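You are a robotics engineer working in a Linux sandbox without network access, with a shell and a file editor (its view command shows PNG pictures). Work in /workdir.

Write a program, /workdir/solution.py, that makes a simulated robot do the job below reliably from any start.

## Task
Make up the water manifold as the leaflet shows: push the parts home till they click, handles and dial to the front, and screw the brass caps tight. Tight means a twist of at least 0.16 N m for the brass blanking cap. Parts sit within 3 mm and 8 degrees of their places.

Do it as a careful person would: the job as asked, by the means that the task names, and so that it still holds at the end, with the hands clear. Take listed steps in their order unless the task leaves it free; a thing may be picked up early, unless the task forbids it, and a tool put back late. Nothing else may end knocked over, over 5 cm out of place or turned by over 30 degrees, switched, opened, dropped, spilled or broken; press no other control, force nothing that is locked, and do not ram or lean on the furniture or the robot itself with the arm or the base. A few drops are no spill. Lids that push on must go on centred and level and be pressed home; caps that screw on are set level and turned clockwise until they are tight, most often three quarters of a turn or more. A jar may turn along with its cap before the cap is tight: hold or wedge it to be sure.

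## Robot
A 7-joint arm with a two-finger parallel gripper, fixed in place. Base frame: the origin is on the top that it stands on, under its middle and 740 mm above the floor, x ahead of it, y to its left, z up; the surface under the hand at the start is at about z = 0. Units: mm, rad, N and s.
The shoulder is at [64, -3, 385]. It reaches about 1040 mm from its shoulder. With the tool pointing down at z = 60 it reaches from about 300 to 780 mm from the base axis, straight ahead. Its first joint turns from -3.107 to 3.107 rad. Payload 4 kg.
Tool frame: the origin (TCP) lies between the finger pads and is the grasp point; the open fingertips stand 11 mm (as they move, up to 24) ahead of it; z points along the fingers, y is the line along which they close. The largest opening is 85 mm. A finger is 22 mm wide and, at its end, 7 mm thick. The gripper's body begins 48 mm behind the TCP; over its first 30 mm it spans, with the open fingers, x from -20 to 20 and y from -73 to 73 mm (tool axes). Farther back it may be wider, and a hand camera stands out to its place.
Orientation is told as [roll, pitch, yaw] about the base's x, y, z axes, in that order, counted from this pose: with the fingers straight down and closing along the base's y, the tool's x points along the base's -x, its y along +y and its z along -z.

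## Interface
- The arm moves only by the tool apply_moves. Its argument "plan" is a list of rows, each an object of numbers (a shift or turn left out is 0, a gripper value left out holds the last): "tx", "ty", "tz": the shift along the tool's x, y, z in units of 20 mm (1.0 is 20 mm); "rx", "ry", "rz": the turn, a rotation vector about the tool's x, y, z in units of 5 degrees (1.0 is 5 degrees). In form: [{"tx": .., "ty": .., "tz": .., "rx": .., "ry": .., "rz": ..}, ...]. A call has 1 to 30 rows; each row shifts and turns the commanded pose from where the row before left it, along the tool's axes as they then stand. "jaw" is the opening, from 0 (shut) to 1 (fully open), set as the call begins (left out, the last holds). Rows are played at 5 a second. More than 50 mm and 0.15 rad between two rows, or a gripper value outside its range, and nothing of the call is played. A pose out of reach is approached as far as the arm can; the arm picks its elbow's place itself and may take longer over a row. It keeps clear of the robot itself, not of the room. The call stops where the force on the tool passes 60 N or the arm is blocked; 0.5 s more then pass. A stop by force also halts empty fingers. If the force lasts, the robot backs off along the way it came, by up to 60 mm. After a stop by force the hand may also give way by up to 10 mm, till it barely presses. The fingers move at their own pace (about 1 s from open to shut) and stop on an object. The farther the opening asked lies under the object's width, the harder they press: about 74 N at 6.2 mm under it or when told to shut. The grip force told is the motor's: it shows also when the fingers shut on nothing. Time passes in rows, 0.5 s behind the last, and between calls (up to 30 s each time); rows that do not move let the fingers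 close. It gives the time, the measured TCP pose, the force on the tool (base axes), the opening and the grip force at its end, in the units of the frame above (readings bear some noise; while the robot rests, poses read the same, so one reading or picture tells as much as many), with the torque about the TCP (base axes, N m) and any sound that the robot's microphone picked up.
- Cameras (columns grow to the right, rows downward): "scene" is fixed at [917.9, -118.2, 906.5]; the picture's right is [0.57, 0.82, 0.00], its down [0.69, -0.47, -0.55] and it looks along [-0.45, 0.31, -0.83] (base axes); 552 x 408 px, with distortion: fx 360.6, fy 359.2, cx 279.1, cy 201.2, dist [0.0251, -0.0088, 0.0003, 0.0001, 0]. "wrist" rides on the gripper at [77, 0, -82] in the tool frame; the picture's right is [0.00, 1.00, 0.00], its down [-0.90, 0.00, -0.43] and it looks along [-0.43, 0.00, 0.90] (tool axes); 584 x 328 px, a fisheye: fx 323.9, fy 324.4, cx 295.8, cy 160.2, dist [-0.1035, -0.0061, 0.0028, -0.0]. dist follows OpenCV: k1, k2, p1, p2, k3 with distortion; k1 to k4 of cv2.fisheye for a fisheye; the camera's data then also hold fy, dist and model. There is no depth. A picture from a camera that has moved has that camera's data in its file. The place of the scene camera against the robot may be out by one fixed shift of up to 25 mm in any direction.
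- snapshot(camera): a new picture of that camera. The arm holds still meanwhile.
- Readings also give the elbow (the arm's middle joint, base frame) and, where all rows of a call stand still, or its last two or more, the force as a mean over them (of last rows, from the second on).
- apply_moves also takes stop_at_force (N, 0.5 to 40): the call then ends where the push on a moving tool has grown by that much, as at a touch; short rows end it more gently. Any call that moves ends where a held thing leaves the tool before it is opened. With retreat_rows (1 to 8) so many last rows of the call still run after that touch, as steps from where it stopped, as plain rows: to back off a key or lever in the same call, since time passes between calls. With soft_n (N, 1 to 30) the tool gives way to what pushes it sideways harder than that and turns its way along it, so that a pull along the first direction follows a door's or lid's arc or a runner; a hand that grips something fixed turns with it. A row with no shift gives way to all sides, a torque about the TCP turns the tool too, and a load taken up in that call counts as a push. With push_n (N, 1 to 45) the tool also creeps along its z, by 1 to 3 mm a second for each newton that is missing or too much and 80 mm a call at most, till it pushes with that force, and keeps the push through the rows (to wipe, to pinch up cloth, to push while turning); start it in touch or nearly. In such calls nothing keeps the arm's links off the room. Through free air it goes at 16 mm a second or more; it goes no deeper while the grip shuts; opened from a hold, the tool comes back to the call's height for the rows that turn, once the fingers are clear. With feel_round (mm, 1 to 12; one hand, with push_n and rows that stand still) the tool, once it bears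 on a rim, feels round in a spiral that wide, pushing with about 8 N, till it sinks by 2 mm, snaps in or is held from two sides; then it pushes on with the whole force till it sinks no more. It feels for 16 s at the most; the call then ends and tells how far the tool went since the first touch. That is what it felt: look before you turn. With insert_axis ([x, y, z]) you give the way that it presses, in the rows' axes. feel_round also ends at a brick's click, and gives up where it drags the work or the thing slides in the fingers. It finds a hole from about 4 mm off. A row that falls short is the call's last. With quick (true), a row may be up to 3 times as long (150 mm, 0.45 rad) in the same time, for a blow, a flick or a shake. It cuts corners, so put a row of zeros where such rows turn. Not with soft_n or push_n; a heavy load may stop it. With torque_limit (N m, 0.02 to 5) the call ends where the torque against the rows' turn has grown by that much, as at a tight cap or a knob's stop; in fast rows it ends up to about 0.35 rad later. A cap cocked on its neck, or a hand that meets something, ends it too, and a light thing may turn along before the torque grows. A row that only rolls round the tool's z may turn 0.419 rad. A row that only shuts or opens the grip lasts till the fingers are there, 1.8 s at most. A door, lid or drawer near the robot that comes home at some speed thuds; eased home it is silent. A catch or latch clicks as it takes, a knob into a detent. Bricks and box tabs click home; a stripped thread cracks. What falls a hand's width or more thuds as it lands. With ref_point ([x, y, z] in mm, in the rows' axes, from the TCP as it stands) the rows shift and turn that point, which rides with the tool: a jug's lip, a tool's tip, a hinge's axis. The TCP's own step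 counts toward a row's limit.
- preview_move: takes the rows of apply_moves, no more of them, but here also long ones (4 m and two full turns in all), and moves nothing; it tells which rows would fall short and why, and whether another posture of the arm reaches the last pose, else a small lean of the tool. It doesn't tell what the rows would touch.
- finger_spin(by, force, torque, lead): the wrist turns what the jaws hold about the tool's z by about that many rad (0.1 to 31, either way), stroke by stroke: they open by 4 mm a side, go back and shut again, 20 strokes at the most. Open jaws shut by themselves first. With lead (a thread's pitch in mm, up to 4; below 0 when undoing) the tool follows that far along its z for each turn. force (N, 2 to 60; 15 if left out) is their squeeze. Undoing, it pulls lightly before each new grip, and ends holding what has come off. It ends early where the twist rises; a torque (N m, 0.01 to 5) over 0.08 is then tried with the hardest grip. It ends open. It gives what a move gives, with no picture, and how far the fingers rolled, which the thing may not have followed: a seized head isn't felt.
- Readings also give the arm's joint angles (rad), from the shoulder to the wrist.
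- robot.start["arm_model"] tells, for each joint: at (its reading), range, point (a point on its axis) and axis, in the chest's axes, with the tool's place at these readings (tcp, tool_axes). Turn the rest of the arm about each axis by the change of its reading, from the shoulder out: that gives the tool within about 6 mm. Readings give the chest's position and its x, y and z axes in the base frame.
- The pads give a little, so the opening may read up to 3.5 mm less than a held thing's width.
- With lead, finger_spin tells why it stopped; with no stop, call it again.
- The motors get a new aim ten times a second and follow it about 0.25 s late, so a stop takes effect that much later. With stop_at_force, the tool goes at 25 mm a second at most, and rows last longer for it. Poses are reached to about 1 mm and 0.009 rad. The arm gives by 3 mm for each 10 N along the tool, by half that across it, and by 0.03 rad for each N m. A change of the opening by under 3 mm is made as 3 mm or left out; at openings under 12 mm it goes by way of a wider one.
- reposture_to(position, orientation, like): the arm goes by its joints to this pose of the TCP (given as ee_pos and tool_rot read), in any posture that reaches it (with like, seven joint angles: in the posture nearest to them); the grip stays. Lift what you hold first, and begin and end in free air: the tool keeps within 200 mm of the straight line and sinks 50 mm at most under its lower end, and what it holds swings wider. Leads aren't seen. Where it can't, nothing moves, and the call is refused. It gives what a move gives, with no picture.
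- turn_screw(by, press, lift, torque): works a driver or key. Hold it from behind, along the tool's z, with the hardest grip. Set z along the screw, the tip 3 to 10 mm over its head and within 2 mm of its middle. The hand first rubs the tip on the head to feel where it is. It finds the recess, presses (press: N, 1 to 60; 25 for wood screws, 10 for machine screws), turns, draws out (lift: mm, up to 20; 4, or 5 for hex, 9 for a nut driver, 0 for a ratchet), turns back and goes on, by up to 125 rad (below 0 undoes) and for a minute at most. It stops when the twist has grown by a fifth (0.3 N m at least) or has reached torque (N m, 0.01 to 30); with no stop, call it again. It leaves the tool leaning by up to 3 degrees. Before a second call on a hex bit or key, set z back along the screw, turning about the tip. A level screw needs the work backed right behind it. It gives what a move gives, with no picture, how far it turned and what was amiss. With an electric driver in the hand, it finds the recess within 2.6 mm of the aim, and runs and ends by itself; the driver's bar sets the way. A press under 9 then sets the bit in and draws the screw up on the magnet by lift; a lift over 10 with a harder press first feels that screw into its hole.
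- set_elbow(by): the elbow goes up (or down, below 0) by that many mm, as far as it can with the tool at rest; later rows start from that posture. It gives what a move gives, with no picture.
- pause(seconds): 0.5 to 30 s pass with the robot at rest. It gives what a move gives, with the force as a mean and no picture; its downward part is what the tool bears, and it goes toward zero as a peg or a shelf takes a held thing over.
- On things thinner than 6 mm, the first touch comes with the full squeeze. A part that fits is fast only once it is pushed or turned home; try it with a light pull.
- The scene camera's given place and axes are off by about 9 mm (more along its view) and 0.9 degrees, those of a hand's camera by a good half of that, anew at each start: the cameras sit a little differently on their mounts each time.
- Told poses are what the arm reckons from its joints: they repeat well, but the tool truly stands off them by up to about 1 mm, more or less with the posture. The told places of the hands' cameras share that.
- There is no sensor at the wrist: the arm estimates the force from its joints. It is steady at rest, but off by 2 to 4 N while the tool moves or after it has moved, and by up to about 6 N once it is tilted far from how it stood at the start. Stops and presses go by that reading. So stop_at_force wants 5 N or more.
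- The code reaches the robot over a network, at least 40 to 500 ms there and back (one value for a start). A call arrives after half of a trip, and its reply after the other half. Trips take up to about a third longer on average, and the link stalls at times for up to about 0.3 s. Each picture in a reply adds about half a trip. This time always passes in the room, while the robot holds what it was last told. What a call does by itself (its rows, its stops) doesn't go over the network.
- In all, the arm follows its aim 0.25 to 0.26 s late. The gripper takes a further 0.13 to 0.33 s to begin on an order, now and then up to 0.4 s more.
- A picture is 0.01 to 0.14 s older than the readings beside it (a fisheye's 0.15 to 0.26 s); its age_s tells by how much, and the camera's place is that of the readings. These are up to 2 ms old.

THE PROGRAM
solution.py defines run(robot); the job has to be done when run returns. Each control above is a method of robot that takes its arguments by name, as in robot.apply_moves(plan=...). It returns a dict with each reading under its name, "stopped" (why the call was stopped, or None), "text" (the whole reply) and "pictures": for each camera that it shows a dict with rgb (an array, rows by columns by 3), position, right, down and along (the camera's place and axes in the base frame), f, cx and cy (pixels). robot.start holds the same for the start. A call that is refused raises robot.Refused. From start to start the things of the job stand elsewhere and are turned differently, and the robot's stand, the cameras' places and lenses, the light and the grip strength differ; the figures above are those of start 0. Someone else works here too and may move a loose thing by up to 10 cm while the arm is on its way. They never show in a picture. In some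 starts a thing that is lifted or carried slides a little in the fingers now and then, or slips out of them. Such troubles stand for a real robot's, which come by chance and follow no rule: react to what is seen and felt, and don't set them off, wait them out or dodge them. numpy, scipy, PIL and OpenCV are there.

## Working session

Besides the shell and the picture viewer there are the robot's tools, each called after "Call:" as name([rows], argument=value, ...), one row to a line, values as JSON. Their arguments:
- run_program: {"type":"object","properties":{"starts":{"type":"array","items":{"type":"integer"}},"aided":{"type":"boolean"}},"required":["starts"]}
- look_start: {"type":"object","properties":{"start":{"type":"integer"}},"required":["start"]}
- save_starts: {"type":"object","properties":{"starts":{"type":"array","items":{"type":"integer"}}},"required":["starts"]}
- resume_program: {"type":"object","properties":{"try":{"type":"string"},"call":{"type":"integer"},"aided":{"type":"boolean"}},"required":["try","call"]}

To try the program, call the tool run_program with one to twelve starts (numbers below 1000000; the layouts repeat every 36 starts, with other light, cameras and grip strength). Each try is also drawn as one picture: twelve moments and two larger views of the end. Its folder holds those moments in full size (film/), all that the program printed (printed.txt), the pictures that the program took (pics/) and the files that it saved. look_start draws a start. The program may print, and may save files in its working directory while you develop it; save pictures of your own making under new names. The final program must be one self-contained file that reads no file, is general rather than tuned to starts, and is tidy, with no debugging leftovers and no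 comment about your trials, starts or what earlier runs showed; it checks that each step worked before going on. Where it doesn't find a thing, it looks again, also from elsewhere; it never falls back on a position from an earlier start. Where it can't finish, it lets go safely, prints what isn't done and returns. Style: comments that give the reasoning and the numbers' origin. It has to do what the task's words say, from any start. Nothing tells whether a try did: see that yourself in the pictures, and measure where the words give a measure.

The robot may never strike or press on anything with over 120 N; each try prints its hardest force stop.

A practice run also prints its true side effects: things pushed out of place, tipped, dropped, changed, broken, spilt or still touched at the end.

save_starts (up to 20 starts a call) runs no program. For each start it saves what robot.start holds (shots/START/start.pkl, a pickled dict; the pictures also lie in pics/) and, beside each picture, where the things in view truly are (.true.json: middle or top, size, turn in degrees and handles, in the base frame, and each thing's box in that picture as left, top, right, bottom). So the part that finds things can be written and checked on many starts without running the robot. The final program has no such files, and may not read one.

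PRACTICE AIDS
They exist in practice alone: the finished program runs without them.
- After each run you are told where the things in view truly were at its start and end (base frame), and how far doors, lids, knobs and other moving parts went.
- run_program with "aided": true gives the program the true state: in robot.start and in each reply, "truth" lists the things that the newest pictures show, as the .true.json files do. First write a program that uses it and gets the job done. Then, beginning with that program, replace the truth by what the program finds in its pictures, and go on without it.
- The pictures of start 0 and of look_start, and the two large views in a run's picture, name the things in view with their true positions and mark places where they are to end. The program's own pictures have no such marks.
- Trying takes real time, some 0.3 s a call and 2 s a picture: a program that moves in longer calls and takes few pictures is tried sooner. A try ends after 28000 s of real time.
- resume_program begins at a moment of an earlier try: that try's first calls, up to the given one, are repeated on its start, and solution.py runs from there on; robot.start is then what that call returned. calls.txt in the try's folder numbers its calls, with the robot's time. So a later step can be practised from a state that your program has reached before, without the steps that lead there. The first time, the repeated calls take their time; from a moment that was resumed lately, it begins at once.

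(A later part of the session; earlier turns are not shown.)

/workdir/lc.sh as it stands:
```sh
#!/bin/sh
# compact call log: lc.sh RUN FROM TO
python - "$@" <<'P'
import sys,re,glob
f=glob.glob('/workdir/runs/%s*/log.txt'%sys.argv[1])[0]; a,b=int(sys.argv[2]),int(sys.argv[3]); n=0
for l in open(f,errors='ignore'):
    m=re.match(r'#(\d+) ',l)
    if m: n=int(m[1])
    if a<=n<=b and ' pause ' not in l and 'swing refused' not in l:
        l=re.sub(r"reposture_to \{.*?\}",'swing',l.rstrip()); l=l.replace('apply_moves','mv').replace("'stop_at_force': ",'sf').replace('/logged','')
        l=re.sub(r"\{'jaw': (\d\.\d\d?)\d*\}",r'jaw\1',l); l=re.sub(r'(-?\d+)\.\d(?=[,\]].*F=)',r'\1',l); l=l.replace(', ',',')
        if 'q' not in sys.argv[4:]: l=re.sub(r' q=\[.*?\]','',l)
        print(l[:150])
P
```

Call:
run_program(starts=[200,201,202,203,204,205,206,207,208,209,210,211])

```text
start 200: the program ran to its end; ended at 1952 s after 809 calls; force stops 0; side effects: none; picture: runs/059_start200/film.png
truly, at the start (base frame, mm): long copper pipe middle [720.0, -198.0, 54.0], turned -180.0 degrees; short copper pipe middle [576.0, -198.0, 39.0], turned -180.0 degrees; long copper pipe middle [672.0, -198.0, 54.0], turned -180.0 degrees; short copper pipe middle [624.0, -198.0, 39.0], turned -180.0 degrees; blue service valve middle [218.0, -259.0, 14.0], turned 33.0 degrees; red service valve middle [167.0, -68.0, 14.0], turned 48.0 degrees; green service valve middle [323.0, 7.0, 14.0], turned -54.0 degrees; brass blanking cap middle [182.0, -164.0, 9.0], turned -146.0 degrees; brass blanking cap middle [39.0, -173.0, 9.0], turned 144.0 degrees; brass blanking cap middle [37.0, -292.0, 9.0], turned -107.0 degrees; straight coupler middle [501.0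, 135.0, 13.0], turned 96.0 degrees; test gauge middle [602.0, -147.0, 12.0], turned 92.0 degrees; manifold leaflet middle [498.0, -380.0, 133.0], turned 173.0 degrees
truly, at the end (base frame, mm): long copper pipe middle [479.0, -113.0, 97.0], turned -178.0 degrees; short copper pipe middle [413.0, -113.0, 82.0], turned 180.0 degrees; long copper pipe middle [347.0, -113.0, 97.0], turned 175.0 degrees; short copper pipe middle [281.0, -113.0, 82.0], turned -146.0 degrees; blue service valve middle [479.0, -106.0, 153.0], turned 179.0 degrees; red service valve middle [413.0, -106.0, 123.0], turned -180.0 degrees; green service valve middle [347.0, -106.0, 153.0], turned 179.0 degrees; brass blanking cap middle [413.0, -113.0, 154.0], turned 92.0 degrees; brass blanking cap middle [479.0, -113.0, 184.0], turned 56.0 degrees; brass blanking cap middle [347.0, -113.0, 184.0], turned 148.0 degrees; straight coupler middle [281.0, -113.0, 117.0], turned -105.0 degrees; test gauge middle [281.0, -113.0, 167.0], turned 179.0 degrees; manifold leaflet middle [498.0, -380.0, 133.0], turned 173.0 degrees
#14 rows instead of a swing [-0.15, -0.2, -0.0, 2.21, 0.21, 0.72, -0.44] [-0.16, -0.23, 0.0, 2.3, 0.24, 0.67, -0.51]
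#809 DONE t=1952 cpu=245 pics=71

start 201: the program ran to its end; ended at 1945 s after 813 calls; force stops 0; side effects: none; picture: runs/059_start201/film.png
truly, at the start (base frame, mm): long copper pipe middle [649.0, 228.0, 54.0], turned -135.0 degrees; short copper pipe middle [547.0, 126.0, 39.0], turned -135.0 degrees; long copper pipe middle [615.0, 194.0, 54.0], turned -135.0 degrees; short copper pipe middle [581.0, 160.0, 39.0], turned -135.0 degrees; red service valve middle [157.0, 125.0, 14.0], turned 146.0 degrees; green service valve middle [109.0, -254.0, 14.0], turned -166.0 degrees; brass blanking cap middle [275.0, -157.0, 9.0], turned -132.0 degrees; brass blanking cap middle [121.0, -158.0, 9.0], turned -166.0 degrees; brass blanking cap middle [145.0, -440.0, 9.0], turned 66.0 degrees; straight coupler middle [320.0, 292.0, 13.0], turned 127.0 degrees; test gauge middle [705.0, 60.0, 12.0], turned -68.0 degrees; manifold leaflet middle [535.0, -184.0, 133.0], turned -125.0 degrees
truly, at the end (base frame, mm): long copper pipe middle [419.0, 117.0, 97.0], turned -132.0 degrees; long copper pipe middle [325.0, 24.0, 97.0], turned -138.0 degrees; blue service valve middle [414.0, 122.0, 153.0], turned -134.0 degrees; red service valve middle [367.0, 75.0, 123.0], turned -134.0 degrees; green service valve middle [320.0, 29.0, 153.0], turned -134.0 degrees; brass blanking cap middle [372.0, 71.0, 154.0], turned 85.0 degrees; brass blanking cap middle [419.0, 117.0, 184.0], turned 97.0 degrees; brass blanking cap middle [325.0, 24.0, 184.0], turned -32.0 degrees; straight coupler middle [279.0, -23.0, 117.0], turned -100.0 degrees; test gauge middle [279.0, -23.0, 167.0], turned -134.0 degrees; manifold leaflet middle [535.0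, -184.0, 133.0], turned -125.0 degrees
#507 trouble: the jaws closed to 0 mm, which is not the cap
#813 DONE t=1945 cpu=259 pics=76

start 202: the program ran to its end; ended at 1856 s after 789 calls; force stops 0; side effects: none; picture: runs/059_start202/film.png
truly, at the start (base frame, mm): long copper pipe middle [298.0, 20.0, 54.0], turned -90.0 degrees; short copper pipe middle [298.0, -124.0, 39.0], turned -90.0 degrees; long copper pipe middle [298.0, -28.0, 54.0], turned -90.0 degrees; short copper pipe middle [298.0, -76.0, 39.0], turned -90.0 degrees; blue service valve middle [340.0, -617.0, 14.0], turned -136.0 degrees; red service valve middle [129.0, -385.0, 14.0], turned -16.0 degrees; green service valve middle [6.0, -723.0, 14.0], turned -120.0 degrees; brass blanking cap middle [157.0, -541.0, 9.0], turned -44.0 degrees; brass blanking cap middle [191.0, -610.0, 9.0], turned -125.0 degrees; brass blanking cap middle [218.0, -705.0, 9.0], turned -98.0 degrees; straight coupler middle [351.0, 175.0, 13.0], turned -149.0 degrees; test gauge middle [469.0, -45.0, 12.0], turned -29.0 degrees; manifold leaflet middle [537.0, -343.0, 133.0], turned -88.0 degrees
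truly, at the end (base frame, mm): long copper pipe middle [213.0, -353.0, 97.0], turned -164.0 degrees; long copper pipe middle [213.0, -221.0, 97.0], turned -143.0 degrees; short copper pipe middle [213.0, -287.0, 82.0], turned -146.0 degrees; blue service valve middle [206.0, -221.0, 153.0], turned -90.0 degrees; red service valve middle [206.0, -287.0, 123.0], turned -90.0 degrees; green service valve middle [206.0, -353.0, 153.0], turned -91.0 degrees; brass blanking cap middle [213.0, -287.0, 154.0], turned 162.0 degrees; brass blanking cap middle [213.0, -353.0, 184.0], turned 72.0 degrees; brass blanking cap middle [213.0, -221.0, 184.0], turned -11.0 degrees; straight coupler middle [213.0, -419.0, 117.0], turned -169.0 degrees; test gauge middle [213.0, -419.0, 167.0], turned -90.0 degrees; manifold leaflet middle [537.0, -343.0, 133.0], turned -88.0 degrees
#789 DONE t=1856 cpu=234 pics=66

start 203: the program ran to its end; ended at 2037 s after 746 calls; force stops 0; side effects: none; picture: runs/059_start203/film.png
truly, at the start (base frame, mm): long copper pipe middle [267.0, 154.0, 54.0], turned -45.0 degrees; short copper pipe middle [369.0, 52.0, 39.0], turned -45.0 degrees; long copper pipe middle [301.0, 120.0, 54.0], turned -45.0 degrees; short copper pipe middle [335.0, 86.0, 39.0], turned -45.0 degrees; blue service valve middle [606.0, -494.0, 14.0], turned 10.0 degrees; red service valve middle [664.0, -608.0, 14.0], turned 121.0 degrees; green service valve middle [524.0, -44.0, 14.0], turned -59.0 degrees; brass blanking cap middle [611.0, -110.0, 9.0], turned -133.0 degrees; brass blanking cap middle [670.0, -440.0, 9.0], turned -55.0 degrees; brass blanking cap middle [677.0, -344.0, 9.0], turned 156.0 degrees; straight coupler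 middle [398.0, -277.0, 13.0], turned 5.0 degrees; test gauge middle [334.0, 213.0, 12.0], turned -137.0 degrees; manifold leaflet middle [722.0, 14.0, 133.0], turned -38.0 degrees
truly, at the end (base frame, mm): long copper pipe middle [378.0, -76.0, 97.0], turned -92.0 degrees; long copper pipe middle [471.0, -170.0, 97.0], turned -96.0 degrees; short copper pipe middle [424.0, -123.0, 82.0], turned -72.0 degrees; blue service valve middle [373.0, -81.0, 153.0], turned -42.0 degrees; red service valve middle [420.0, -128.0, 123.0], turned -44.0 degrees; green service valve middle [466.0, -174.0, 153.0], turned -45.0 degrees; brass blanking cap middle [424.0, -123.0, 154.0], turned 40.0 degrees; brass blanking cap middle [471.0, -170.0, 184.0], turned 141.0 degrees; brass blanking cap middle [378.0, -76.0, 184.0], turned 5.0 degrees; straight coupler middle [518.0, -216.0, 117.0], turned -122.0 degrees; test gauge middle [518.0, -216.0, 167.0], turned -43.0 degrees; manifold leaflet middle [722.0, 14.0, 133.0], turned -38.0 degrees
#746 DONE t=2036 cpu=206 pics=63

start 204: the program ran to its end; ended at 2131 s after 864 calls; force stops 0; side effects: none; picture: runs/059_start204/film.png
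truly, at the start (base frame, mm): long copper pipe middle [80.0, 298.0, 54.0], turned 0.0 degrees; short copper pipe middle [224.0, 298.0, 39.0], turned 0.0 degrees; long copper pipe middle [128.0, 298.0, 54.0], turned 0.0 degrees; short copper pipe middle [176.0, 298.0, 39.0], turned 0.0 degrees; blue service valve middle [782.0, 4.0, 14.0], turned 158.0 degrees; red service valve middle [780.0, 177.0, 14.0], turned 166.0 degrees; green service valve middle [575.0, 123.0, 14.0], turned -129.0 degrees; brass blanking cap middle [605.0, 309.0, 9.0], turned -11.0 degrees; brass blanking cap middle [702.0, 266.0, 9.0], turned 20.0 degrees; brass blanking cap middle [886.0, 267.0, 9.0], turned 153.0 degrees; straight coupler middle [216.0, 92.0, 13.0], turned -52.0 degrees; test gauge middle [67.0, 423.0, 12.0], turned 19.0 degrees; manifold leaflet middle [463.0, 483.0, 133.0], turned -3.0 degrees
truly, at the end (base frame, mm): 
#167 trouble: stopped in row 7: the held thing left the tool; the commanded pose is now the measured one
#246 trouble: the held thing left the tool; the commanded pose is now the measured one
#764 trouble: the held thing left the tool; the commanded pose is now the measured one
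#864 DONE t=2130 cpu=319 pics=85

start 205: the program ran to its end; ended at 1426 s after 555 calls; force stops 0; side effects: none; picture: runs/059_start205/film.png
truly, at the start (base frame, mm): long copper pipe middle [649.0, 228.0, 54.0], turned -135.0 degrees; short copper pipe middle [547.0, 126.0, 39.0], turned -135.0 degrees; long copper pipe middle [615.0, 194.0, 54.0], turned -135.0 degrees; short copper pipe middle [581.0, 160.0, 39.0], turned -135.0 degrees; blue service valve middle [200.0, -72.0, 15.0], turned 32.0 degrees; red service valve middle [146.0, -321.0, 14.0], turned -169.0 degrees; green service valve middle [372.0, -77.0, 14.0], turned 131.0 degrees; brass blanking cap middle [289.0, -220.0, 9.0], turned -61.0 degrees; brass blanking cap middle [129.0, -213.0, 9.0], turned 158.0 degrees; straight coupler middle [570.0, 291.0, 13.0], turned 14.0 degrees; test gauge middle [640.0, 78.0, 12.0], turned -174.0 degrees
truly, at the end (base frame, mm): long copper pipe middle [419.0, 117.0, 97.0], turned -138.0 degrees; short copper pipe middle [279.0, -23.0, 82.0], turned 137.0 degrees; long copper pipe middle [325.0, 24.0, 97.0], turned -158.0 degrees; blue service valve middle [150.0, -263.0, 15.0], turned 52.0 degrees; red service valve middle [367.0, 76.0, 123.0], turned -136.0 degrees; green service valve middle [320.0, 29.0, 153.0], turned -134.0 degrees; brass blanking cap middle [372.0, 71.0, 154.0], turned 172.0 degrees; brass blanking cap middle [114.0, -253.0, 16.0], turned 80.0 degrees; brass blanking cap middle [36.0, -306.0, 9.0], turned -154.0 degrees; straight coupler middle [279.0, -23.0, 117.0], turned -38.0 degrees; test gauge middle [640.0, 78.0, 12.0], turned -174.0 degrees
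#244 trouble: the held thing left the tool; the commanded pose is now the measured one
#527 trouble: the cap does not go onto its seat
#554 trouble: the blue valve does not show on its seat
t)
    ~~~~~~~~~~~~~~~~~~^^^^^^
  File "solution.py", line 2018, in turn_to_front
    error, fast = self.scene.measure_front(part), self.open_joints <= 0
                  ~~~~~~~~~~~~~~~~~~~~~~~~^^^^^^
  File "solution.py", line 1463, in measure_front
    for views in self.looks_at_seat(part, from_above=part.kind == "valve" and not capped):
                 ~~~~~~~~~~~~~~~~~~^^^^^^^^^^^^^^^^^^^^^^^^^^^^^^^^^^^^^^^^^^^^^^^^^^^^^^
  File "solution.py", line 1445, in looks_at_seat
    yield [self.camera.look(part.middle, CLOSE, unit(s * self.manifold.pose[:3, 1] - Z)) for s in slants]
                            ^^^^^^^^^^^
  File "solution.py", line 220, in middle
    return (self.pose @ self.bounds.pose)[:3, 3]
            ~~~~~~~~~~^~~~~~~~~~~~~~~~~~
ValueError: matmul: Input operand 0 does not have enough dimensions (has 0, gufunc core with signature (n?,k),(k,m?)->(n?,m?) requires 1)

start 206: the program ran to its end; ended at 2029 s after 759 calls; force stops 0; side effects: none; picture: runs/059_start206/film.png
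truly, at the start (base frame, mm): long copper pipe middle [298.0, 20.0, 54.0], turned -90.0 degrees; short copper pipe middle [298.0, -124.0, 39.0], turned -90.0 degrees; long copper pipe middle [298.0, -28.0, 54.0], turned -90.0 degrees; short copper pipe middle [298.0, -76.0, 39.0], turned -90.0 degrees; blue service valve middle [342.0, -460.0, 14.0], turned 139.0 degrees; red service valve middle [95.0, -699.0, 14.0], turned 10.0 degrees; green service valve middle [185.0, -670.0, 14.0], turned -25.0 degrees; brass blanking cap middle [207.0, -543.0, 9.0], turned -95.0 degrees; brass blanking cap middle [249.0, -623.0, 9.0], turned -179.0 degrees; brass blanking cap middle [251.0, -766.0, 9.0], turned -47.0 degrees; straight coupler middle [332.0, -273.0, 13.0], turned 143.0 degrees; test gauge middle [355.0, -102.0, 12.0], turned 146.0 degrees; manifold leaflet middle [529.0, -291.0, 133.0], turned -90.0 degrees
truly, at the end (base frame, mm): long copper pipe middle [213.0, -221.0, 97.0], turned -149.0 degrees; short copper pipe middle [213.0, -287.0, 82.0], turned -133.0 degrees; long copper pipe middle [213.0, -353.0, 97.0], turned -157.0 degrees; short copper pipe middle [213.0, -419.0, 82.0], turned -143.0 degrees; blue service valve middle [206.0, -221.0, 153.0], turned -88.0 degrees; red service valve middle [206.0, -287.0, 123.0], turned -90.0 degrees; green service valve middle [206.0, -353.0, 153.0], turned -87.0 degrees; brass blanking cap middle [213.0, -287.0, 154.0], turned 108.0 degrees; brass blanking cap middle [213.0, -221.0, 184.0], turned 16.0 degrees; brass blanking cap middle [213.0, -353.0, 184.0], turned 142.0 degrees; straight coupler middle [213.0, -419.0, 117.0], turned -125.0 degrees; test gauge middle [213.0, -419.0, 167.0], turned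 -90.0 degrees; manifold leaflet middle [529.0, -291.0, 133.0], turned -90.0 degrees
#721 rows instead of a swing [-0.65, 0.95, 0.41, 1.38, -1.62, -0.41, -1.35] [-0.58, 0.97, 0.55, 1.37, -1.33, -0.04, -0.85]
#759 DONE t=2028 cpu=234 pics=62

start 207: the program ran to its end; ended at 4929 s after 1905 calls; force stops 0; side effects: none; picture: runs/059_start207/film.png
truly, at the start (base frame, mm): long copper pipe middle [298.0, 520.0, 54.0], turned -90.0 degrees; short copper pipe middle [298.0, 376.0, 39.0], turned -90.0 degrees; long copper pipe middle [298.0, 472.0, 54.0], turned -90.0 degrees; short copper pipe middle [298.0, 424.0, 39.0], turned -90.0 degrees; blue service valve middle [141.0, -179.0, 14.0], turned 55.0 degrees; red service valve middle [300.0, 164.0, 14.0], turned 22.0 degrees; green service valve middle [344.0, -81.0, 14.0], turned -125.0 degrees; brass blanking cap middle [276.0, -33.0, 9.0], turned 9.0 degrees; brass blanking cap middle [251.0, -166.0, 9.0], turned -87.0 degrees; brass blanking cap middle [235.0, -276.0, 9.0], turned 130.0 degrees; straight coupler middle [435.0, 440.0, 13.0], turned 158.0 degrees; test gauge middle [238.0, 368.0, 48.0], turned -11.0 degrees; manifold leaflet middle [540.0, 172.0, 133.0], turned -96.0 degrees
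truly, at the end (base frame, mm): long copper pipe middle [213.0, 147.0, 97.0], turned -125.0 degrees; long copper pipe middle [213.0, 279.0, 97.0], turned -102.0 degrees; blue service valve middle [206.0, 279.0, 153.0], turned -90.0 degrees; red service valve middle [206.0, 213.0, 123.0], turned -87.0 degrees; green service valve middle [206.0, 147.0, 153.0], turned -90.0 degrees; brass blanking cap middle [213.0, 213.0, 154.0], turned -103.0 degrees; brass blanking cap middle [142.0, 512.0, 9.0], turned -152.0 degrees; brass blanking cap middle [213.0, 279.0, 184.0], turned 36.0 degrees; straight coupler middle [213.0, 81.0, 117.0], turned -138.0 degrees; test gauge middle [238.0, 368.0, 48.0], turned -11.0 degrees
#176 trouble: stopped in row 6: the held thing left the tool; the commanded pose is now the measured one
#435 trouble: the coupler is no longer where it was
#728 trouble: the held thing left the tool; the commanded pose is now the measured one
#785 trouble: the green valve has come loose
#829 trouble: stopped in row 1: the held thing left the tool; the commanded pose is now the measured one
#1022 trouble: not to be seen: cap, gauge
#1192 trouble: not to be seen: cap
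#1401 trouble: not to be seen: cap, gauge
#1497 rows instead of a swing [-1.31, -0.14, 0.16, 2.07, -0.23, 1.11, 0.71] [-1.54, -0.16, 0.08, 2.08, -0.22, 1.12, 0.73]
#1500 rows instead of a swing [-1.68, -0.16, -0.03, 2.08, -0.25, 1.13, 0.78] [-1.8, -0.18, -0.02, 2.1, -0.23, 1.14, 0.77]
#1502 rows instead of a swing [-1.82, -0.18, -0.03, 2.1, -0.24, 1.13, 0.78] [-1.92, -0.2, 0.0, 2.11, -0.22, 1.14, 0.77]
#1611 trouble: not to be seen: cap
#1677 rows instead of a swing [-0.79, -0.15, 0.02, 2.18, -0.36, 1.47, 2.02] [-1.11, -0.18, -0.05, 2.19, -0.38, 1.47, 2.06]
#1679 rows instead of a swing [-0.65, -0.2, 0.32, 2.2, -0.35, 1.44, 1.95] [-1.42, -0.2, -0.13, 2.19, -0.41, 1.47, 2.09]
#1682 rows instead of a swing [-0.49, -0.28, 0.58, 2.22, -0.3, 1.37, 1.82] [-1.01, -0.29, 0.35, 2.22, -0.35, 1.39, 1.91]
#1684 rows instead of a swing [-0.52, -0.39, 0.65, 2.23, -0.25, 1.32, 1.68] [-1.53, -0.3, 0.12, 2.22, -0.4, 1.42, 2.01]
#1686 rows instead of a swing [-0.52, -0.5, 0.69, 2.24, -0.17, 1.26, 1.47] [-1.54, -0.41, 0.17, 2.23, -0.33, 1.36, 1.83]
#1687 rows instead of a swing [-0.55, -0.64, 0.59, 2.24, -0.01, 1.24, 1.13] [-2.56, -0.32, -0.34, 2.23, -0.5, 1.47, 2.2]
#1904 trouble: not to be seen: cap
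#1905 not done: cap, gauge

start 208: the program ran to its end; ended at 2033 s after 833 calls; force stops 0; side effects: none; picture: runs/059_start208/film.png
truly, at the start (base frame, mm): long copper pipe middle [267.0, 154.0, 54.0], turned -45.0 degrees; short copper pipe middle [369.0, 52.0, 39.0], turned -45.0 degrees; long copper pipe middle [301.0, 120.0, 54.0], turned -45.0 degrees; short copper pipe middle [335.0, 86.0, 39.0], turned -45.0 degrees; blue service valve middle [870.0, -269.0, 14.0], turned -126.0 degrees; red service valve middle [727.0, -265.0, 14.0], turned -51.0 degrees; green service valve middle [490.0, -531.0, 14.0], turned 92.0 degrees; brass blanking cap middle [650.0, -208.0, 9.0], turned 11.0 degrees; brass blanking cap middle [568.0, -383.0, 9.0], turned 121.0 degrees; brass blanking cap middle [771.0, -507.0, 9.0], turned 68.0 degrees; straight coupler middle [442.0, 237.0, 13.0], turned -64.0 degrees; test gauge middle [386.0, 120.0, 12.0], turned 59.0 degrees; manifold leaflet middle [699.0, 21.0, 133.0], turned -38.0 degrees
truly, at the end (base frame, mm): long copper pipe middle [378.0, -76.0, 97.0], turned -99.0 degrees; long copper pipe middle [471.0, -170.0, 97.0], turned -101.0 degrees; short copper pipe middle [424.0, -123.0, 82.0], turned -68.0 degrees; blue service valve middle [373.0, -81.0, 153.0], turned -46.0 degrees; red service valve middle [420.0, -128.0, 123.0], turned -42.0 degrees; green service valve middle [466.0, -174.0, 153.0], turned -45.0 degrees; brass blanking cap middle [424.0, -123.0, 154.0], turned -171.0 degrees; brass blanking cap middle [378.0, -76.0, 184.0], turned -39.0 degrees; brass blanking cap middle [471.0, -170.0, 184.0], turned -81.0 degrees; straight coupler middle [518.0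, -216.0, 117.0], turned -120.0 degrees; test gauge middle [518.0, -216.0, 167.0], turned -44.0 degrees; manifold leaflet middle [699.0, 21.0, 133.0], turned -38.0 degrees
#222 trouble: the tool fell short of its pose
#833 DONE t=2033 cpu=234 pics=65

start 209: the program ran to its end; ended at 2071 s after 817 calls; force stops 0; side effects: none; picture: runs/059_start209/film.png
truly, at the start (base frame, mm): long copper pipe middle [720.0, 298.0, 54.0], turned -135.0 degrees; short copper pipe middle [618.0, 197.0, 39.0], turned -135.0 degrees; long copper pipe middle [686.0, 264.0, 54.0], turned -135.0 degrees; short copper pipe middle [652.0, 231.0, 39.0], turned -135.0 degrees; blue service valve middle [305.0, 186.0, 14.0], turned 81.0 degrees; red service valve middle [241.0, 95.0, 14.0], turned 56.0 degrees; green service valve middle [364.0, -73.0, 14.0], turned -157.0 degrees; brass blanking cap middle [222.0, -95.0, 9.0], turned -147.0 degrees; brass blanking cap middle [238.0, -173.0, 9.0], turned 49.0 degrees; brass blanking cap middle [234.0, -306.0, 9.0], turned -156.0 degrees; straight coupler middle [615.0, 123.0, 13.0], turned -63.0 degrees; test gauge middle [761.0, 188.0, 12.0], turned 91.0 degrees; manifold leaflet middle [620.0, -126.0, 133.0], turned -131.0 degrees
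truly, at the end (base frame, mm): long copper pipe middle [396.0, 95.0, 97.0], turned -135.0 degrees; short copper pipe middle [443.0, 141.0, 82.0], turned -148.0 degrees; long copper pipe middle [489.0, 188.0, 97.0], turned -142.0 degrees; blue service valve middle [485.0, 193.0, 153.0], turned -135.0 degrees; red service valve middle [438.0, 146.0, 123.0], turned -135.0 degrees; green service valve middle [391.0, 100.0, 153.0], turned -135.0 degrees; brass blanking cap middle [489.0, 188.0, 184.0], turned 73.0 degrees; brass blanking cap middle [443.0, 141.0, 154.0], turned -55.0 degrees; brass blanking cap middle [396.0, 95.0, 184.0], turned 95.0 degrees; straight coupler middle [349.0, 48.0, 117.0], turned -111.0 degrees; test gauge middle [349.0, 48.0, 167.0], turned -135.0 degrees; manifold leaflet middle [620.0, -126.0, 133.0], turned -131.0 degrees
#238 trouble: the red valve has slipped out
#366 trouble: the coupler is no longer where it was
#817 DONE t=2071 cpu=268 pics=74

start 210: the program ran to its end; ended at 1903 s after 808 calls; force stops 0; side effects: none; picture: runs/059_start210/film.png
truly, at the start (base frame, mm): long copper pipe middle [197.0, 225.0, 54.0], turned -45.0 degrees; short copper pipe middle [298.0, 123.0, 39.0], turned -45.0 degrees; long copper pipe middle [230.0, 191.0, 54.0], turned -45.0 degrees; short copper pipe middle [264.0, 157.0, 39.0], turned -45.0 degrees; blue service valve middle [471.0, -419.0, 14.0], turned -115.0 degrees; red service valve middle [644.0, -445.0, 14.0], turned -169.0 degrees; green service valve middle [449.0, 20.0, 14.0], turned -177.0 degrees; brass blanking cap middle [634.0, -118.0, 9.0], turned -37.0 degrees; brass blanking cap middle [557.0, -367.0, 9.0], turned -37.0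 degrees; brass blanking cap middle [754.0, -302.0, 9.0], turned -178.0 degrees; straight coupler middle [373.0, 92.0, 13.0], turned 102.0 degrees; test gauge middle [225.0, -34.0, 17.0], turned -27.0 degrees; manifold leaflet middle [569.0, 197.0, 133.0], turned -38.0 degrees
truly, at the end (base frame, mm): long copper pipe middle [307.0, -6.0, 97.0], turned -97.0 degrees; short copper pipe middle [447.0, -146.0, 82.0], turned -105.0 degrees; long copper pipe middle [400.0, -99.0, 97.0], turned -109.0 degrees; short copper pipe middle [354.0, -52.0, 82.0], turned -60.0 degrees; blue service valve middle [302.0, -10.0, 153.0], turned -44.0 degrees; red service valve middle [349.0, -57.0, 123.0], turned -45.0 degrees; green service valve middle [395.0, -104.0, 153.0], turned -47.0 degrees; brass blanking cap middle [307.0, -6.0, 184.0], turned 159.0 degrees; brass blanking cap middle [400.0, -99.0, 184.0], turned 146.0 degrees; brass blanking cap middle [354.0, -52.0, 154.0], turned -37.0 degrees; straight coupler middle [447.0, -146.0, 117.0], turned -111.0 degrees; test gauge middle [447.0, -146.0, 167.0], turned -45.0 degrees; manifold leaflet middle [569.0, 197.0, 133.0], turned -38.0 degrees
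#597 trouble: the jaws closed to 0 mm, which is not the cap
#808 DONE t=1903 cpu=256 pics=76

start 211: the program ran to its end; ended at 1926 s after 830 calls; force stops 0; side effects: none; picture: runs/059_start211/film.png
truly, at the start (base frame, mm): long copper pipe middle [720.0, 298.0, 54.0], turned -135.0 degrees; short copper pipe middle [618.0, 197.0, 39.0], turned -135.0 degrees; long copper pipe middle [686.0, 264.0, 54.0], turned -135.0 degrees; short copper pipe middle [652.0, 231.0, 39.0], turned -135.0 degrees; blue service valve middle [265.0, 98.0, 14.0], turned 172.0 degrees; red service valve middle [117.0, -163.0, 14.0], turned 57.0 degrees; green service valve middle [341.0, 160.0, 14.0], turned 85.0 degrees; brass blanking cap middle [422.0, -9.0, 9.0], turned -39.0 degrees; brass blanking cap middle [211.0, -160.0, 9.0], turned -140.0 degrees; brass blanking cap middle [169.0, -332.0, 9.0], turned -153.0 degrees; straight coupler middle [549.0, 113.0, 13.0], turned 172.0 degrees; test gauge middle [647.0, 140.0, 12.0], turned 115.0 degrees; manifold leaflet middle [617.0, -122.0, 133.0], turned -129.0 degrees
truly, at the end (base frame, mm): long copper pipe middle [489.0, 188.0, 97.0], turned -144.0 degrees; short copper pipe middle [443.0, 141.0, 82.0], turned -142.0 degrees; long copper pipe middle [396.0, 95.0, 97.0], turned -150.0 degrees; short copper pipe middle [349.0, 48.0, 82.0], turned -140.0 degrees; blue service valve middle [485.0, 193.0, 153.0], turned -135.0 degrees; red service valve middle [438.0, 146.0, 123.0], turned -135.0 degrees; green service valve middle [391.0, 99.0, 153.0], turned -134.0 degrees; brass blanking cap middle [443.0, 141.0, 154.0], turned 166.0 degrees; brass blanking cap middle [489.0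, 188.0, 184.0], turned 109.0 degrees; brass blanking cap middle [396.0, 95.0, 184.0], turned 116.0 degrees; straight coupler middle [349.0, 48.0, 117.0], turned -42.0 degrees; test gauge middle [349.0, 48.0, 167.0], turned -135.0 degrees; manifold leaflet middle [617.0, -122.0, 133.0], turned -129.0 degrees
#830 DONE t=1925 cpu=255 pics=78
```

```bash
cd /workdir; ./lc.sh 059_start205 505 555
```

```text
#505 snapshot 48 looks_at_seat
>>   front red valve: -0.5 colour 0.56 edge 0.51
#506 1311.0 swing p=[278,-128,169] F=[0.6,1.2,-0.5] w=85.1
#507 1314.9 swing p=[98,-235,120] F=[0.0,-0.7,-0.6] w=85.1
#509 snapshot 49 look_aslant
#510 1320.5 swing p=[160,-220,124] F=[0.5,0.7,-0.3] w=85.1
#512 snapshot 50 look_aslant
>>   cap end True 18 facing 0.88 rough 0.018
#513 1328.3 mv1 jaw0.61 p=[160,-220,124] F=[0.5,0.8,-0.2] w=52.4
#514 1334.5 swing p=[138,-240,115] F=[0.9,-0.4,-1.5] w=52.4
#516 snapshot 51 pick
#517 1341.1 mv16 {sf9} p=[132,-221,39] F=[-0.9,0.6,0.0] w=52.4
#518 1342.8 mv4 {sf9} p=[132,-217,28] F=[-0.5,-0.3,-0.7] w=52.4
#519 1344.6 mv1 jaw0.0 p=[132,-218,28] F=[-0.7,-0.5,-0.6] w=31.5
#520 1346.7 mv6 {sf25} p=[132,-218,58] F=[0.1,-0.3,-2.2] w=31.5
#521 1349.9 swing p=[350,-142,131] F=[-0.2,-0.6,-1.9] w=31.5
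#522 1352.9 swing p=[423,119,255] F=[1.3,-0.2,-0.6] w=31.2
#523 1355.5 mv9 {sf7} p=[423,119,230] F=[1.2,1.1,0.7] w=31.2
#524 1357.0 mv3 {sf7} p=[422,119,222] F=[-0.3,0.9,0.1] w=31.2
#525 1358.2 mv2 {sf7} p=[423,119,218] F=[0.7,0.6,0.8] w=31.2 pop
#526 1359.8 mv4 {sf6} p=[423,119,218] F=[0.5,1.5,1.0] w=31.2  stopped in row 4: the force on the tool changed by as much as was asked; the commanded p
>>   insert cap: touched True at [0.2 0.3 8.2] F [0.5 1.5 1. ] [0.1 0.4]
#527 1361.1 mv2  p=[423,119,249] F=[1.2,0.7,-0.8] w=31.2
>> trouble: the cap does not go onto its seat
#528 1364.3 swing p=[347,-143,138] F=[0.1,1.3,0.3] w=31.2
#529 1367.3 swing p=[134,-217,82] F=[8.2,2.2,23.1] w=35.9
#530 1368.6 mv9 {sf7} p=[133,-217,83] F=[-0.5,0.7,2.8] w=35.9  stopped in row 2: the force on the tool changed by as much as was asked; the commanded 
#531 1370.9 mv1 jaw0.52 p=[133,-217,83] F=[-0.7,-0.7,0.0] w=44.5
#532 1372.2 mv2  p=[134,-217,141] F=[-0.4,-0.9,-1.6] w=44.5
#533 1373.7 mv3  p=[135,-217,192] F=[0.1,0.0,-1.1] w=44.5
#534 1375.8 mv1 jaw1.0 p=[135,-217,191] F=[-0.1,-0.4,-0.9] w=85.1
#535 1379.4 swing p=[301,-144,218] F=[0.6,0.2,-1.5] w=85.1
#536 1382.8 swing p=[380,128,267] F=[0.8,-1.6,-0.5] w=85.1
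#538 snapshot 52 looks_at_seat
>>   front blue valve: 88.3 colour -0.90 edge 0.39
#539 1390.3 swing p=[435,101,268] F=[-0.9,0.7,0.2] w=85.1
#541 snapshot 53 looks_at_seat
#542 1396.7 swing p=[368,158,255] F=[0.3,-2.1,-0.6] w=85.1
#544 snapshot 54 looks_at_seat
>>   front blue valve: 51.9 colour -0.71 edge 0.18
#545 1404.7 swing p=[378,78,238] F=[0.3,1.2,0.6] w=85.1
#546 1407.6 swing p=[449,84,260] F=[0.0,1.1,-0.7] w=85.1
#548 snapshot 55 looks_at_seat
#549 1413.9 swing p=[380,128,267] F=[0.1,-2.1,-1.4] w=85.1
#551 snapshot 56 looks_at_seat
#552 1418.3 swing p=[355,172,243] F=[0.4,-1.9,0.2] w=85.1
#554 snapshot 57 looks_at_seat
>>   front blue valve: 89.1 colour -0.96 edge 0.16
>> trouble: the blue valve does not show on its seat
#555 1426.2 mv3  p=[355,171,293] F=[0.7,-1.4,-1.5] w=85.1
```

```bash
cd /workdir; ./lc.sh 059_start207 715 832
```

```text
#716 snapshot 74 look_aslant
#717 1775.2 swing p=[273,-155,125] F=[-0.3,-0.1,-0.1] w=85.3
#719 snapshot 75 look_aslant
>>   cap end True 18 facing 0.89 rough 0.017
#720 1783.7 mv1 jaw0.61 p=[273,-155,125] F=[0.0,0.1,0.0] w=52.5
#721 1789.2 swing p=[276,-179,115] F=[1.5,1.3,0.2] w=52.5
#723 snapshot 76 pick
#724 1795.0 mv16 {sf9} p=[258,-168,39] F=[0.0,-0.1,0.6] w=52.5
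#725 1796.4 mv4 {sf9} p=[255,-167,28] F=[1.3,-0.3,0.6] w=52.5
#726 1798.2 mv1 jaw0.0 p=[255,-167,28] F=[1.1,-0.6,0.6] w=31.9
#727 1800.0 mv6 {sf25} p=[255,-167,58] F=[0.4,0.0,-1.6] w=31.9
#728 1803.1 swing p=[311,7,159] F=[0.4,0.4,-0.4] w=0.0 thud the held thing left the tool; the commanded pose is now the measured one
>> trouble: the held thing left the tool; the commanded pose is now the measured one
#729 1804.3 mv1 jaw0.15 p=[311,7,159] F=[0.4,0.5,-0.3] w=12.8
#730 1805.7 mv3  p=[311,7,209] F=[0.7,-0.9,-0.6] w=12.8
#731 1807.9 mv1 jaw1.0 p=[311,7,209] F=[0.7,-0.9,-0.6] w=85.3
#732 1811.2 swing p=[525,274,553] F=[0.9,0.2,1.5] w=85.3
#734 snapshot 77 measure_leaflet
#735 1814.8 swing p=[494,46,554] F=[-1.0,0.6,0.6] w=85.3
#737 snapshot 78 measure_leaflet
#738 1820.1 swing p=[330,17,390] F=[0.9,0.1,-0.3] w=85.3
#740 snapshot 79 find_parts
#741 1826.6 swing p=[317,-8,124] F=[1.3,-0.2,0.2] w=85.3
#743 snapshot 80 look_aslant
#744 1835.2 swing p=[304,6,124] F=[1.4,0.0,-0.8] w=85.3
#746 snapshot 81 look_aslant
>>   cap end True 18 facing 0.87 rough 0.010
#747 1843.5 mv1 jaw0.61 p=[304,6,124] F=[1.4,0.0,-0.8] w=51.9
#748 1849.4 swing p=[318,-21,115] F=[1.8,1.4,-0.2] w=51.9
#750 snapshot 82 pick
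#751 1855.2 mv16 {sf9} p=[298,-16,39] F=[2.0,0.0,0.7] w=51.9
#752 1856.7 mv4 {sf9} p=[295,-15,28] F=[1.5,1.0,-0.6] w=51.9
#753 1858.3 mv1 jaw0.0 p=[295,-15,28] F=[1.7,1.2,-0.3] w=31.6
#754 1860.1 mv6 {sf25} p=[295,-15,58] F=[0.9,-0.6,-2.0] w=31.6
#755 1862.2 swing p=[277,69,148] F=[1.1,-0.6,-0.8] w=31.6
#756 1864.0 swing p=[251,113,238] F=[1.2,-0.4,-1.7] w=31.6
#757 1865.5 swing p=[217,149,256] F=[1.9,-0.6,-0.9] w=31.6
#758 1867.9 mv9 {sf7} p=[218,149,230] F=[2.3,0.3,-1.1] w=31.6
#759 1869.2 mv3 {sf7} p=[218,149,223] F=[1.6,0.1,-0.4] w=31.6
#760 1870.3 mv2 {sf7} p=[217,149,218] F=[0.9,-0.5,0.3] w=31.6
#761 1871.8 mv4 {sf6} p=[217,149,212] F=[1.1,-1.1,0.0] w=31.6
>>   insert cap: touched False at [-0.6 -0.3  2.2] F [ 1.1 -1.1  0. ] [-0.   0.1]
#762 1873.2 mv1 jaw0.52 p=[217,149,212] F=[1.3,-1.1,0.4] w=44.4
#763 1874.5 mv3  p=[217,148,273] F=[0.6,-0.3,-0.9] w=44.4
#764 1876.0 mv1 jaw0.49 p=[217,148,273] F=[0.5,-0.3,-0.9] w=41.2
#765 1879.5 swing p=[214,147,240] F=[1.2,-0.2,-0.5] w=41.2
#766 1881.4 mv6 {sf9} p=[213,146,212] F=[1.7,0.5,-0.6] w=41.2
#767 1882.4 mv2 {sf9} p=[214,147,202] F=[0.7,1.6,0.4] w=41.2
#768 1887.8 swing p=[214,147,202] F=[0.3,0.2,0.7] w=41.2
#769 1889.2 mv1 jaw0.34 p=[214,146,202] F=[0.3,0.9,0.3] w=30.7
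>>    0.0 off [ 0.1 -0.6 -0.2] F [0.3 0.9 0.3] w 30.7 c [0. 0.] thud
#770 1890.4 mv1 jaw0.49 p=[214,146,203] F=[0.6,0.7,0.3] w=42.3
#771 1895.8 swing p=[214,146,202] F=[0.6,0.6,0.9] w=42.3
#772 1897.2 mv1 jaw0.34 p=[213,146,202] F=[-1.8,0.5,1.3] w=30.7
>>    0.0 off [-0.2 -0.  -0. ] F [-1.8  0.5  1.3] w 30.7 c [-0.  -0.6] thud
#773 1898.6 mv1 jaw0.49 p=[214,146,202] F=[0.9,1.2,0.5] w=42.3
#774 1899.5 swing p=[214,146,202] F=[1.0,1.3,0.5] w=42.3
#775 1901.0 mv1 jaw0.34 p=[213,146,202] F=[0.9,0.9,0.2] w=30.7
>>    0.0 off [-0.2 -0.2 -0.2] F [0.9 0.9 0.2] w 30.7 c [-0.2 -0.6] thud
#776 1906.3 swing p=[213,146,202] F=[1.1,-0.3,-0.5] w=30.7 pop
>>    0.0 off [-0.1  0.1 -0.7] F [ 1.1 -0.3 -0.5] w 30.7 c [-0.2 -0.6] thudpop
#777 1907.5 mv1 jaw0.49 p=[213,146,202] F=[1.9,-0.3,-0.7] w=42.3 snap
#778 1908.5 mv2  p=[213,146,240] F=[0.3,1.2,-0.2] w=42.3
#779 1910.3 mv1 jaw1.0 p=[213,146,239] F=[0.2,1.2,-0.2] w=85.3
#780 1912.3 swing p=[244,152,306] F=[0.1,0.7,-0.1] w=85.3
#782 snapshot 83 looks_at_seat
#783 1920.7 swing p=[180,160,304] F=[0.0,-0.3,0.1] w=85.3
#785 snapshot 84 looks_at_seat
>>   cap at [ 0.3  0.4 -1.9] colour 0.89 edge 0.83
>> trouble: the green valve has come loose
#786 1927.8 swing p=[256,114,257] F=[-1.0,1.0,2.3] w=85.3
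#788 snapshot 85 looks_at_seat
#789 1933.3 swing p=[179,171,266] F=[0.5,-0.1,-1.3] w=85.3
#791 snapshot 86 looks_at_seat
>>   front green valve: -11.7 colour 0.65 edge 0.66
#792 1940.3 mv1 jaw0.49 p=[179,171,266] F=[0.5,-0.1,-1.3] w=42.0
#793 1944.8 swing p=[214,146,240] F=[0.5,0.2,-1.1] w=42.0
#794 1946.6 mv6 {sf9} p=[213,146,213] F=[0.8,0.4,0.7] w=42.0
#795 1947.8 mv3 {sf9} p=[214,147,202] F=[0.9,0.9,1.1] w=42.0
#796 1953.1 swing p=[214,146,202] F=[1.9,0.3,-0.4] w=42.0
#797 1954.8 mv1 jaw0.0 p=[213,146,202] F=[1.0,-0.6,0.1] w=30.7
#798 1958.4 mv15 {'push_n': 12} p=[214,147,203] F=[-1.9,0.4,12.5] w=30.7
#799 1960.2 mv1 jaw0.49 p=[214,147,203] F=[1.0,0.8,-0.6] w=42.0
#800 1961.1 mv1  p=[213,146,199] F=[0.3,0.6,-0.7] w=42.0
#801 1966.3 swing p=[214,147,203] F=[0.2,0.1,-1.1] w=42.0
#802 1968.0 mv1 jaw0.0 p=[214,146,203] F=[-0.5,0.1,-0.7] w=30.7
#803 1971.6 mv15 {'push_n': 12} p=[214,148,203] F=[-1.7,-1.9,11.4] w=30.7
#804 1973.3 mv1 jaw0.49 p=[214,148,203] F=[0.4,-0.9,-0.8] w=42.0
#805 1974.1 mv1  p=[214,146,199] F=[0.7,0.5,-0.3] w=42.0
#806 1979.3 swing p=[214,146,203] F=[0.9,0.5,-0.4] w=42.0
#807 1981.0 mv1 jaw0.0 p=[214,146,203] F=[0.9,0.5,-0.1] w=30.7
#808 1984.6 mv15 {'push_n': 12} p=[214,147,203] F=[-2.4,-0.6,12.8] w=30.7
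#809 1986.3 mv1 jaw0.49 p=[214,147,203] F=[0.4,-1.2,0.4] w=42.0
#810 1987.1 mv1  p=[213,146,200] F=[-0.4,0.2,0.4] w=42.0
#811 1992.2 swing p=[214,147,203] F=[0.6,-0.1,-0.7] w=42.0
#812 1993.8 mv1 jaw0.0 p=[214,147,203] F=[0.1,-0.4,0.7] w=30.7
#813 1997.4 mv15 {'push_n': 12} p=[214,148,202] F=[-1.6,-1.4,13.8] w=30.7
#814 1999.5 mv1 jaw0.49 p=[214,148,202] F=[-0.4,0.4,0.1] w=41.5
#815 2000.3 mv1  p=[213,146,198] F=[-0.9,-0.4,0.2] w=41.5
#816 2001.4 mv2  p=[214,145,236] F=[0.7,0.9,-0.6] w=41.5
#817 2007.7 mv1 jaw0.61 p=[213,145,236] F=[0.7,0.7,-0.3] w=51.6
#818 2010.7 swing p=[208,116,236] F=[0.8,-0.1,-2.2] w=51.6
#819 2013.5 swing p=[207,174,297] F=[1.0,-0.2,-1.9] w=51.6
#821 snapshot 87 pick
#822 2019.2 mv16 {sf9} p=[212,153,222] F=[-0.5,0.9,-0.7] w=51.6
#823 2020.6 mv4 {sf9} p=[213,151,210] F=[0.0,0.1,0.0] w=51.6
#824 2022.3 mv1 jaw0.0 p=[212,151,210] F=[-2.0,-1.3,0.8] w=31.9
#825 2024.3 mv7 {sf25} p=[213,151,240] F=[0.4,0.9,-1.7] w=31.9
#826 2025.4 mv1  p=[212,151,257] F=[0.5,0.2,-1.4] w=31.9
#827 2027.4 swing p=[206,317,250] F=[0.7,0.9,-0.8] w=31.9
#828 2029.9 swing p=[135,504,73] F=[0.5,0.3,-0.7] w=31.3
#829 2030.5 mv9 {sf7} p=[136,503,72] F=[0.5,-0.6,-1.6] w=0.0  stopped in row 1: the held thing left the tool; the commanded pose is now the measured o
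>> trouble: stopped in row 1: the held thing left the tool; the commanded pose is now the measured one
#830 2031.7 mv1 jaw0.15 p=[136,503,72] F=[0.5,-0.5,-1.4] w=12.8
#831 2033.1 mv3  p=[135,504,122] F=[1.2,-0.9,-2.0] w=12.8
#832 2034.2 mv1  p=[136,504,141] F=[1.8,1.1,-1.5] w=12.8
```

```bash
cd /workdir; export OMP_NUM_THREADS=1 OPENBLAS_NUM_THREADS=1; ./lc.sh 059_start207 832 870; cat t61.py; python t61.py 059_start207 142 512 9 88 12
```

```text
#832 2034.2 mv1  p=[136,504,141] F=[1.8,1.1,-1.5] w=12.8
#833 2036.0 mv1 jaw1.0 p=[136,504,140] F=[1.1,0.4,-1.2] w=85.3
#834 2039.5 swing p=[195,177,268] F=[0.6,0.6,-1.0] w=85.3
#836 snapshot 88 looks_at_seat
>>   front green valve: -11.5 colour 0.84 edge 0.67
#837 2043.4 swing p=[195,177,268] F=[0.7,0.6,-1.0] w=85.3
#839 snapshot 89 looks_at_seat
>>   front green valve: -11.7 colour 0.83 edge 0.67
#840 2048.3 mv1 jaw0.51 p=[195,177,268] F=[0.7,0.6,-1.1] w=44.4
#841 2050.6 swing p=[219,146,235] F=[0.9,-0.2,0.2] w=44.4
#842 2052.2 mv5 {sf9} p=[219,147,210] F=[-0.1,-0.2,0.0] w=44.4
#843 2053.2 mv2 {sf9} p=[219,147,200] F=[0.0,-0.2,-0.5] w=44.4
#844 2054.9 mv1 jaw0.0 p=[219,147,201] F=[0.4,-1.3,-0.8] w=24.4
>>   width 24.4
#845 2055.9 mv2  p=[219,147,201] F=[0.7,-0.7,-4.1] w=24.4
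#846 2056.9 mv2  p=[219,147,201] F=[1.7,-0.4,-11.3] w=24.4
#847 2057.9 mv2  p=[219,147,205] F=[0.4,-1.2,-1.5] w=24.4 pop
#848 2059.0 mv2  p=[218,148,204] F=[0.4,-0.6,-2.1] w=24.4
#849 2060.2 mv1 jaw0.51 p=[218,147,204] F=[0.7,-0.3,-1.7] w=44.1
#850 2061.4 mv2  p=[218,148,239] F=[1.2,-0.1,-2.1] w=44.1
#851 2063.1 mv1 jaw1.0 p=[218,148,239] F=[1.2,-0.1,-2.0] w=84.7
#852 2064.9 swing p=[221,175,268] F=[0.3,-0.9,-1.2] w=84.7
#854 snapshot 90 looks_at_seat
>>   front green valve: 0.9 colour 0.87 edge 0.69
#855 2069.9 mv1 jaw0.0 p=[221,175,268] F=[0.6,0.2,-0.6] w=0.0
#856 2072.8 swing p=[213,144,244] F=[0.4,0.6,0.2] w=0.0
#857 2074.6 mv6 {sf7} p=[213,144,217] F=[1.3,0.6,-0.8] w=0.0
#858 2076.4 mv8 {sf7} p=[213,144,212] F=[1.3,-0.4,0.4] w=0.0  stopped in row 6: the force on the tool changed by as much as was asked; the commanded p
#859 2077.5 mv2  p=[213,145,212] F=[1.4,-0.7,8.7] w=0.0
#860 2078.5 mv2  p=[214,144,212] F=[0.1,-0.1,14.3] w=0.0
#861 2079.5 mv2  p=[213,144,211] F=[-0.3,-0.6,19.9] w=0.0 snap
>>   press green valve: lean 10 0.6/[0,-1,10] 0.4/[-1,-1,15] -0.7/[-2,-1,21] [0.6 0.3] thudpopsnappopsnap
#862 2081.2 mv5  p=[213,145,244] F=[-0.2,-1.2,-1.3] w=0.0
#863 2083.4 mv1 jaw1.0 p=[214,144,244] F=[-0.5,-1.3,-1.5] w=85.3
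#864 2086.0 swing p=[196,174,268] F=[2.4,-0.5,-1.5] w=85.3
#866 snapshot 91 looks_at_seat
>>   front green valve: -0.7 colour -0.02 edge 0.60
#867 2090.8 swing p=[248,172,262] F=[-0.1,-0.3,-1.1] w=85.3
#869 snapshot 92 looks_at_seat
#870 2094.0 swing p=[206,165,270] F=[1.6,0.9,0.2] w=85.3
# crops round a true point in the nearest shots after a given shot: t61.py run x y z first [n]
from dev import *
run=sys.argv[1]; c=np.array(list(map(float,sys.argv[2:5]))); first=int(sys.argv[5]); n=int(sys.argv[6]) if len(sys.argv)>6 else 6
d,cam,views,world=replay(run)
cand=[(np.linalg.norm(v.eye-c),i) for i,v in enumerate(views) if i>=first and v.shows(c[None],[],rim=15)[0]]
cand.sort(); ims=[]; used=[]
for dist,i in cand:
    if any(np.linalg.norm(views[i].eye-views[j].eye)<40 for j in used): continue
    used.append(i); raw,im=overlay(views[i],world(i),c,r=60,k=3); cv2.putText(raw,'%d %s %.0f'%(i,views[i].label[-18:],dist),(4,16),0,0.5,(255,255,0),1); ims.append(raw)
    if len(ims)==n: break
sheet(ims,3,'v/a.png'); print(used,len(views))
[324, 136, 323, 197, 206, 311, 338, 151, 209, 329, 316, 300] 364
```

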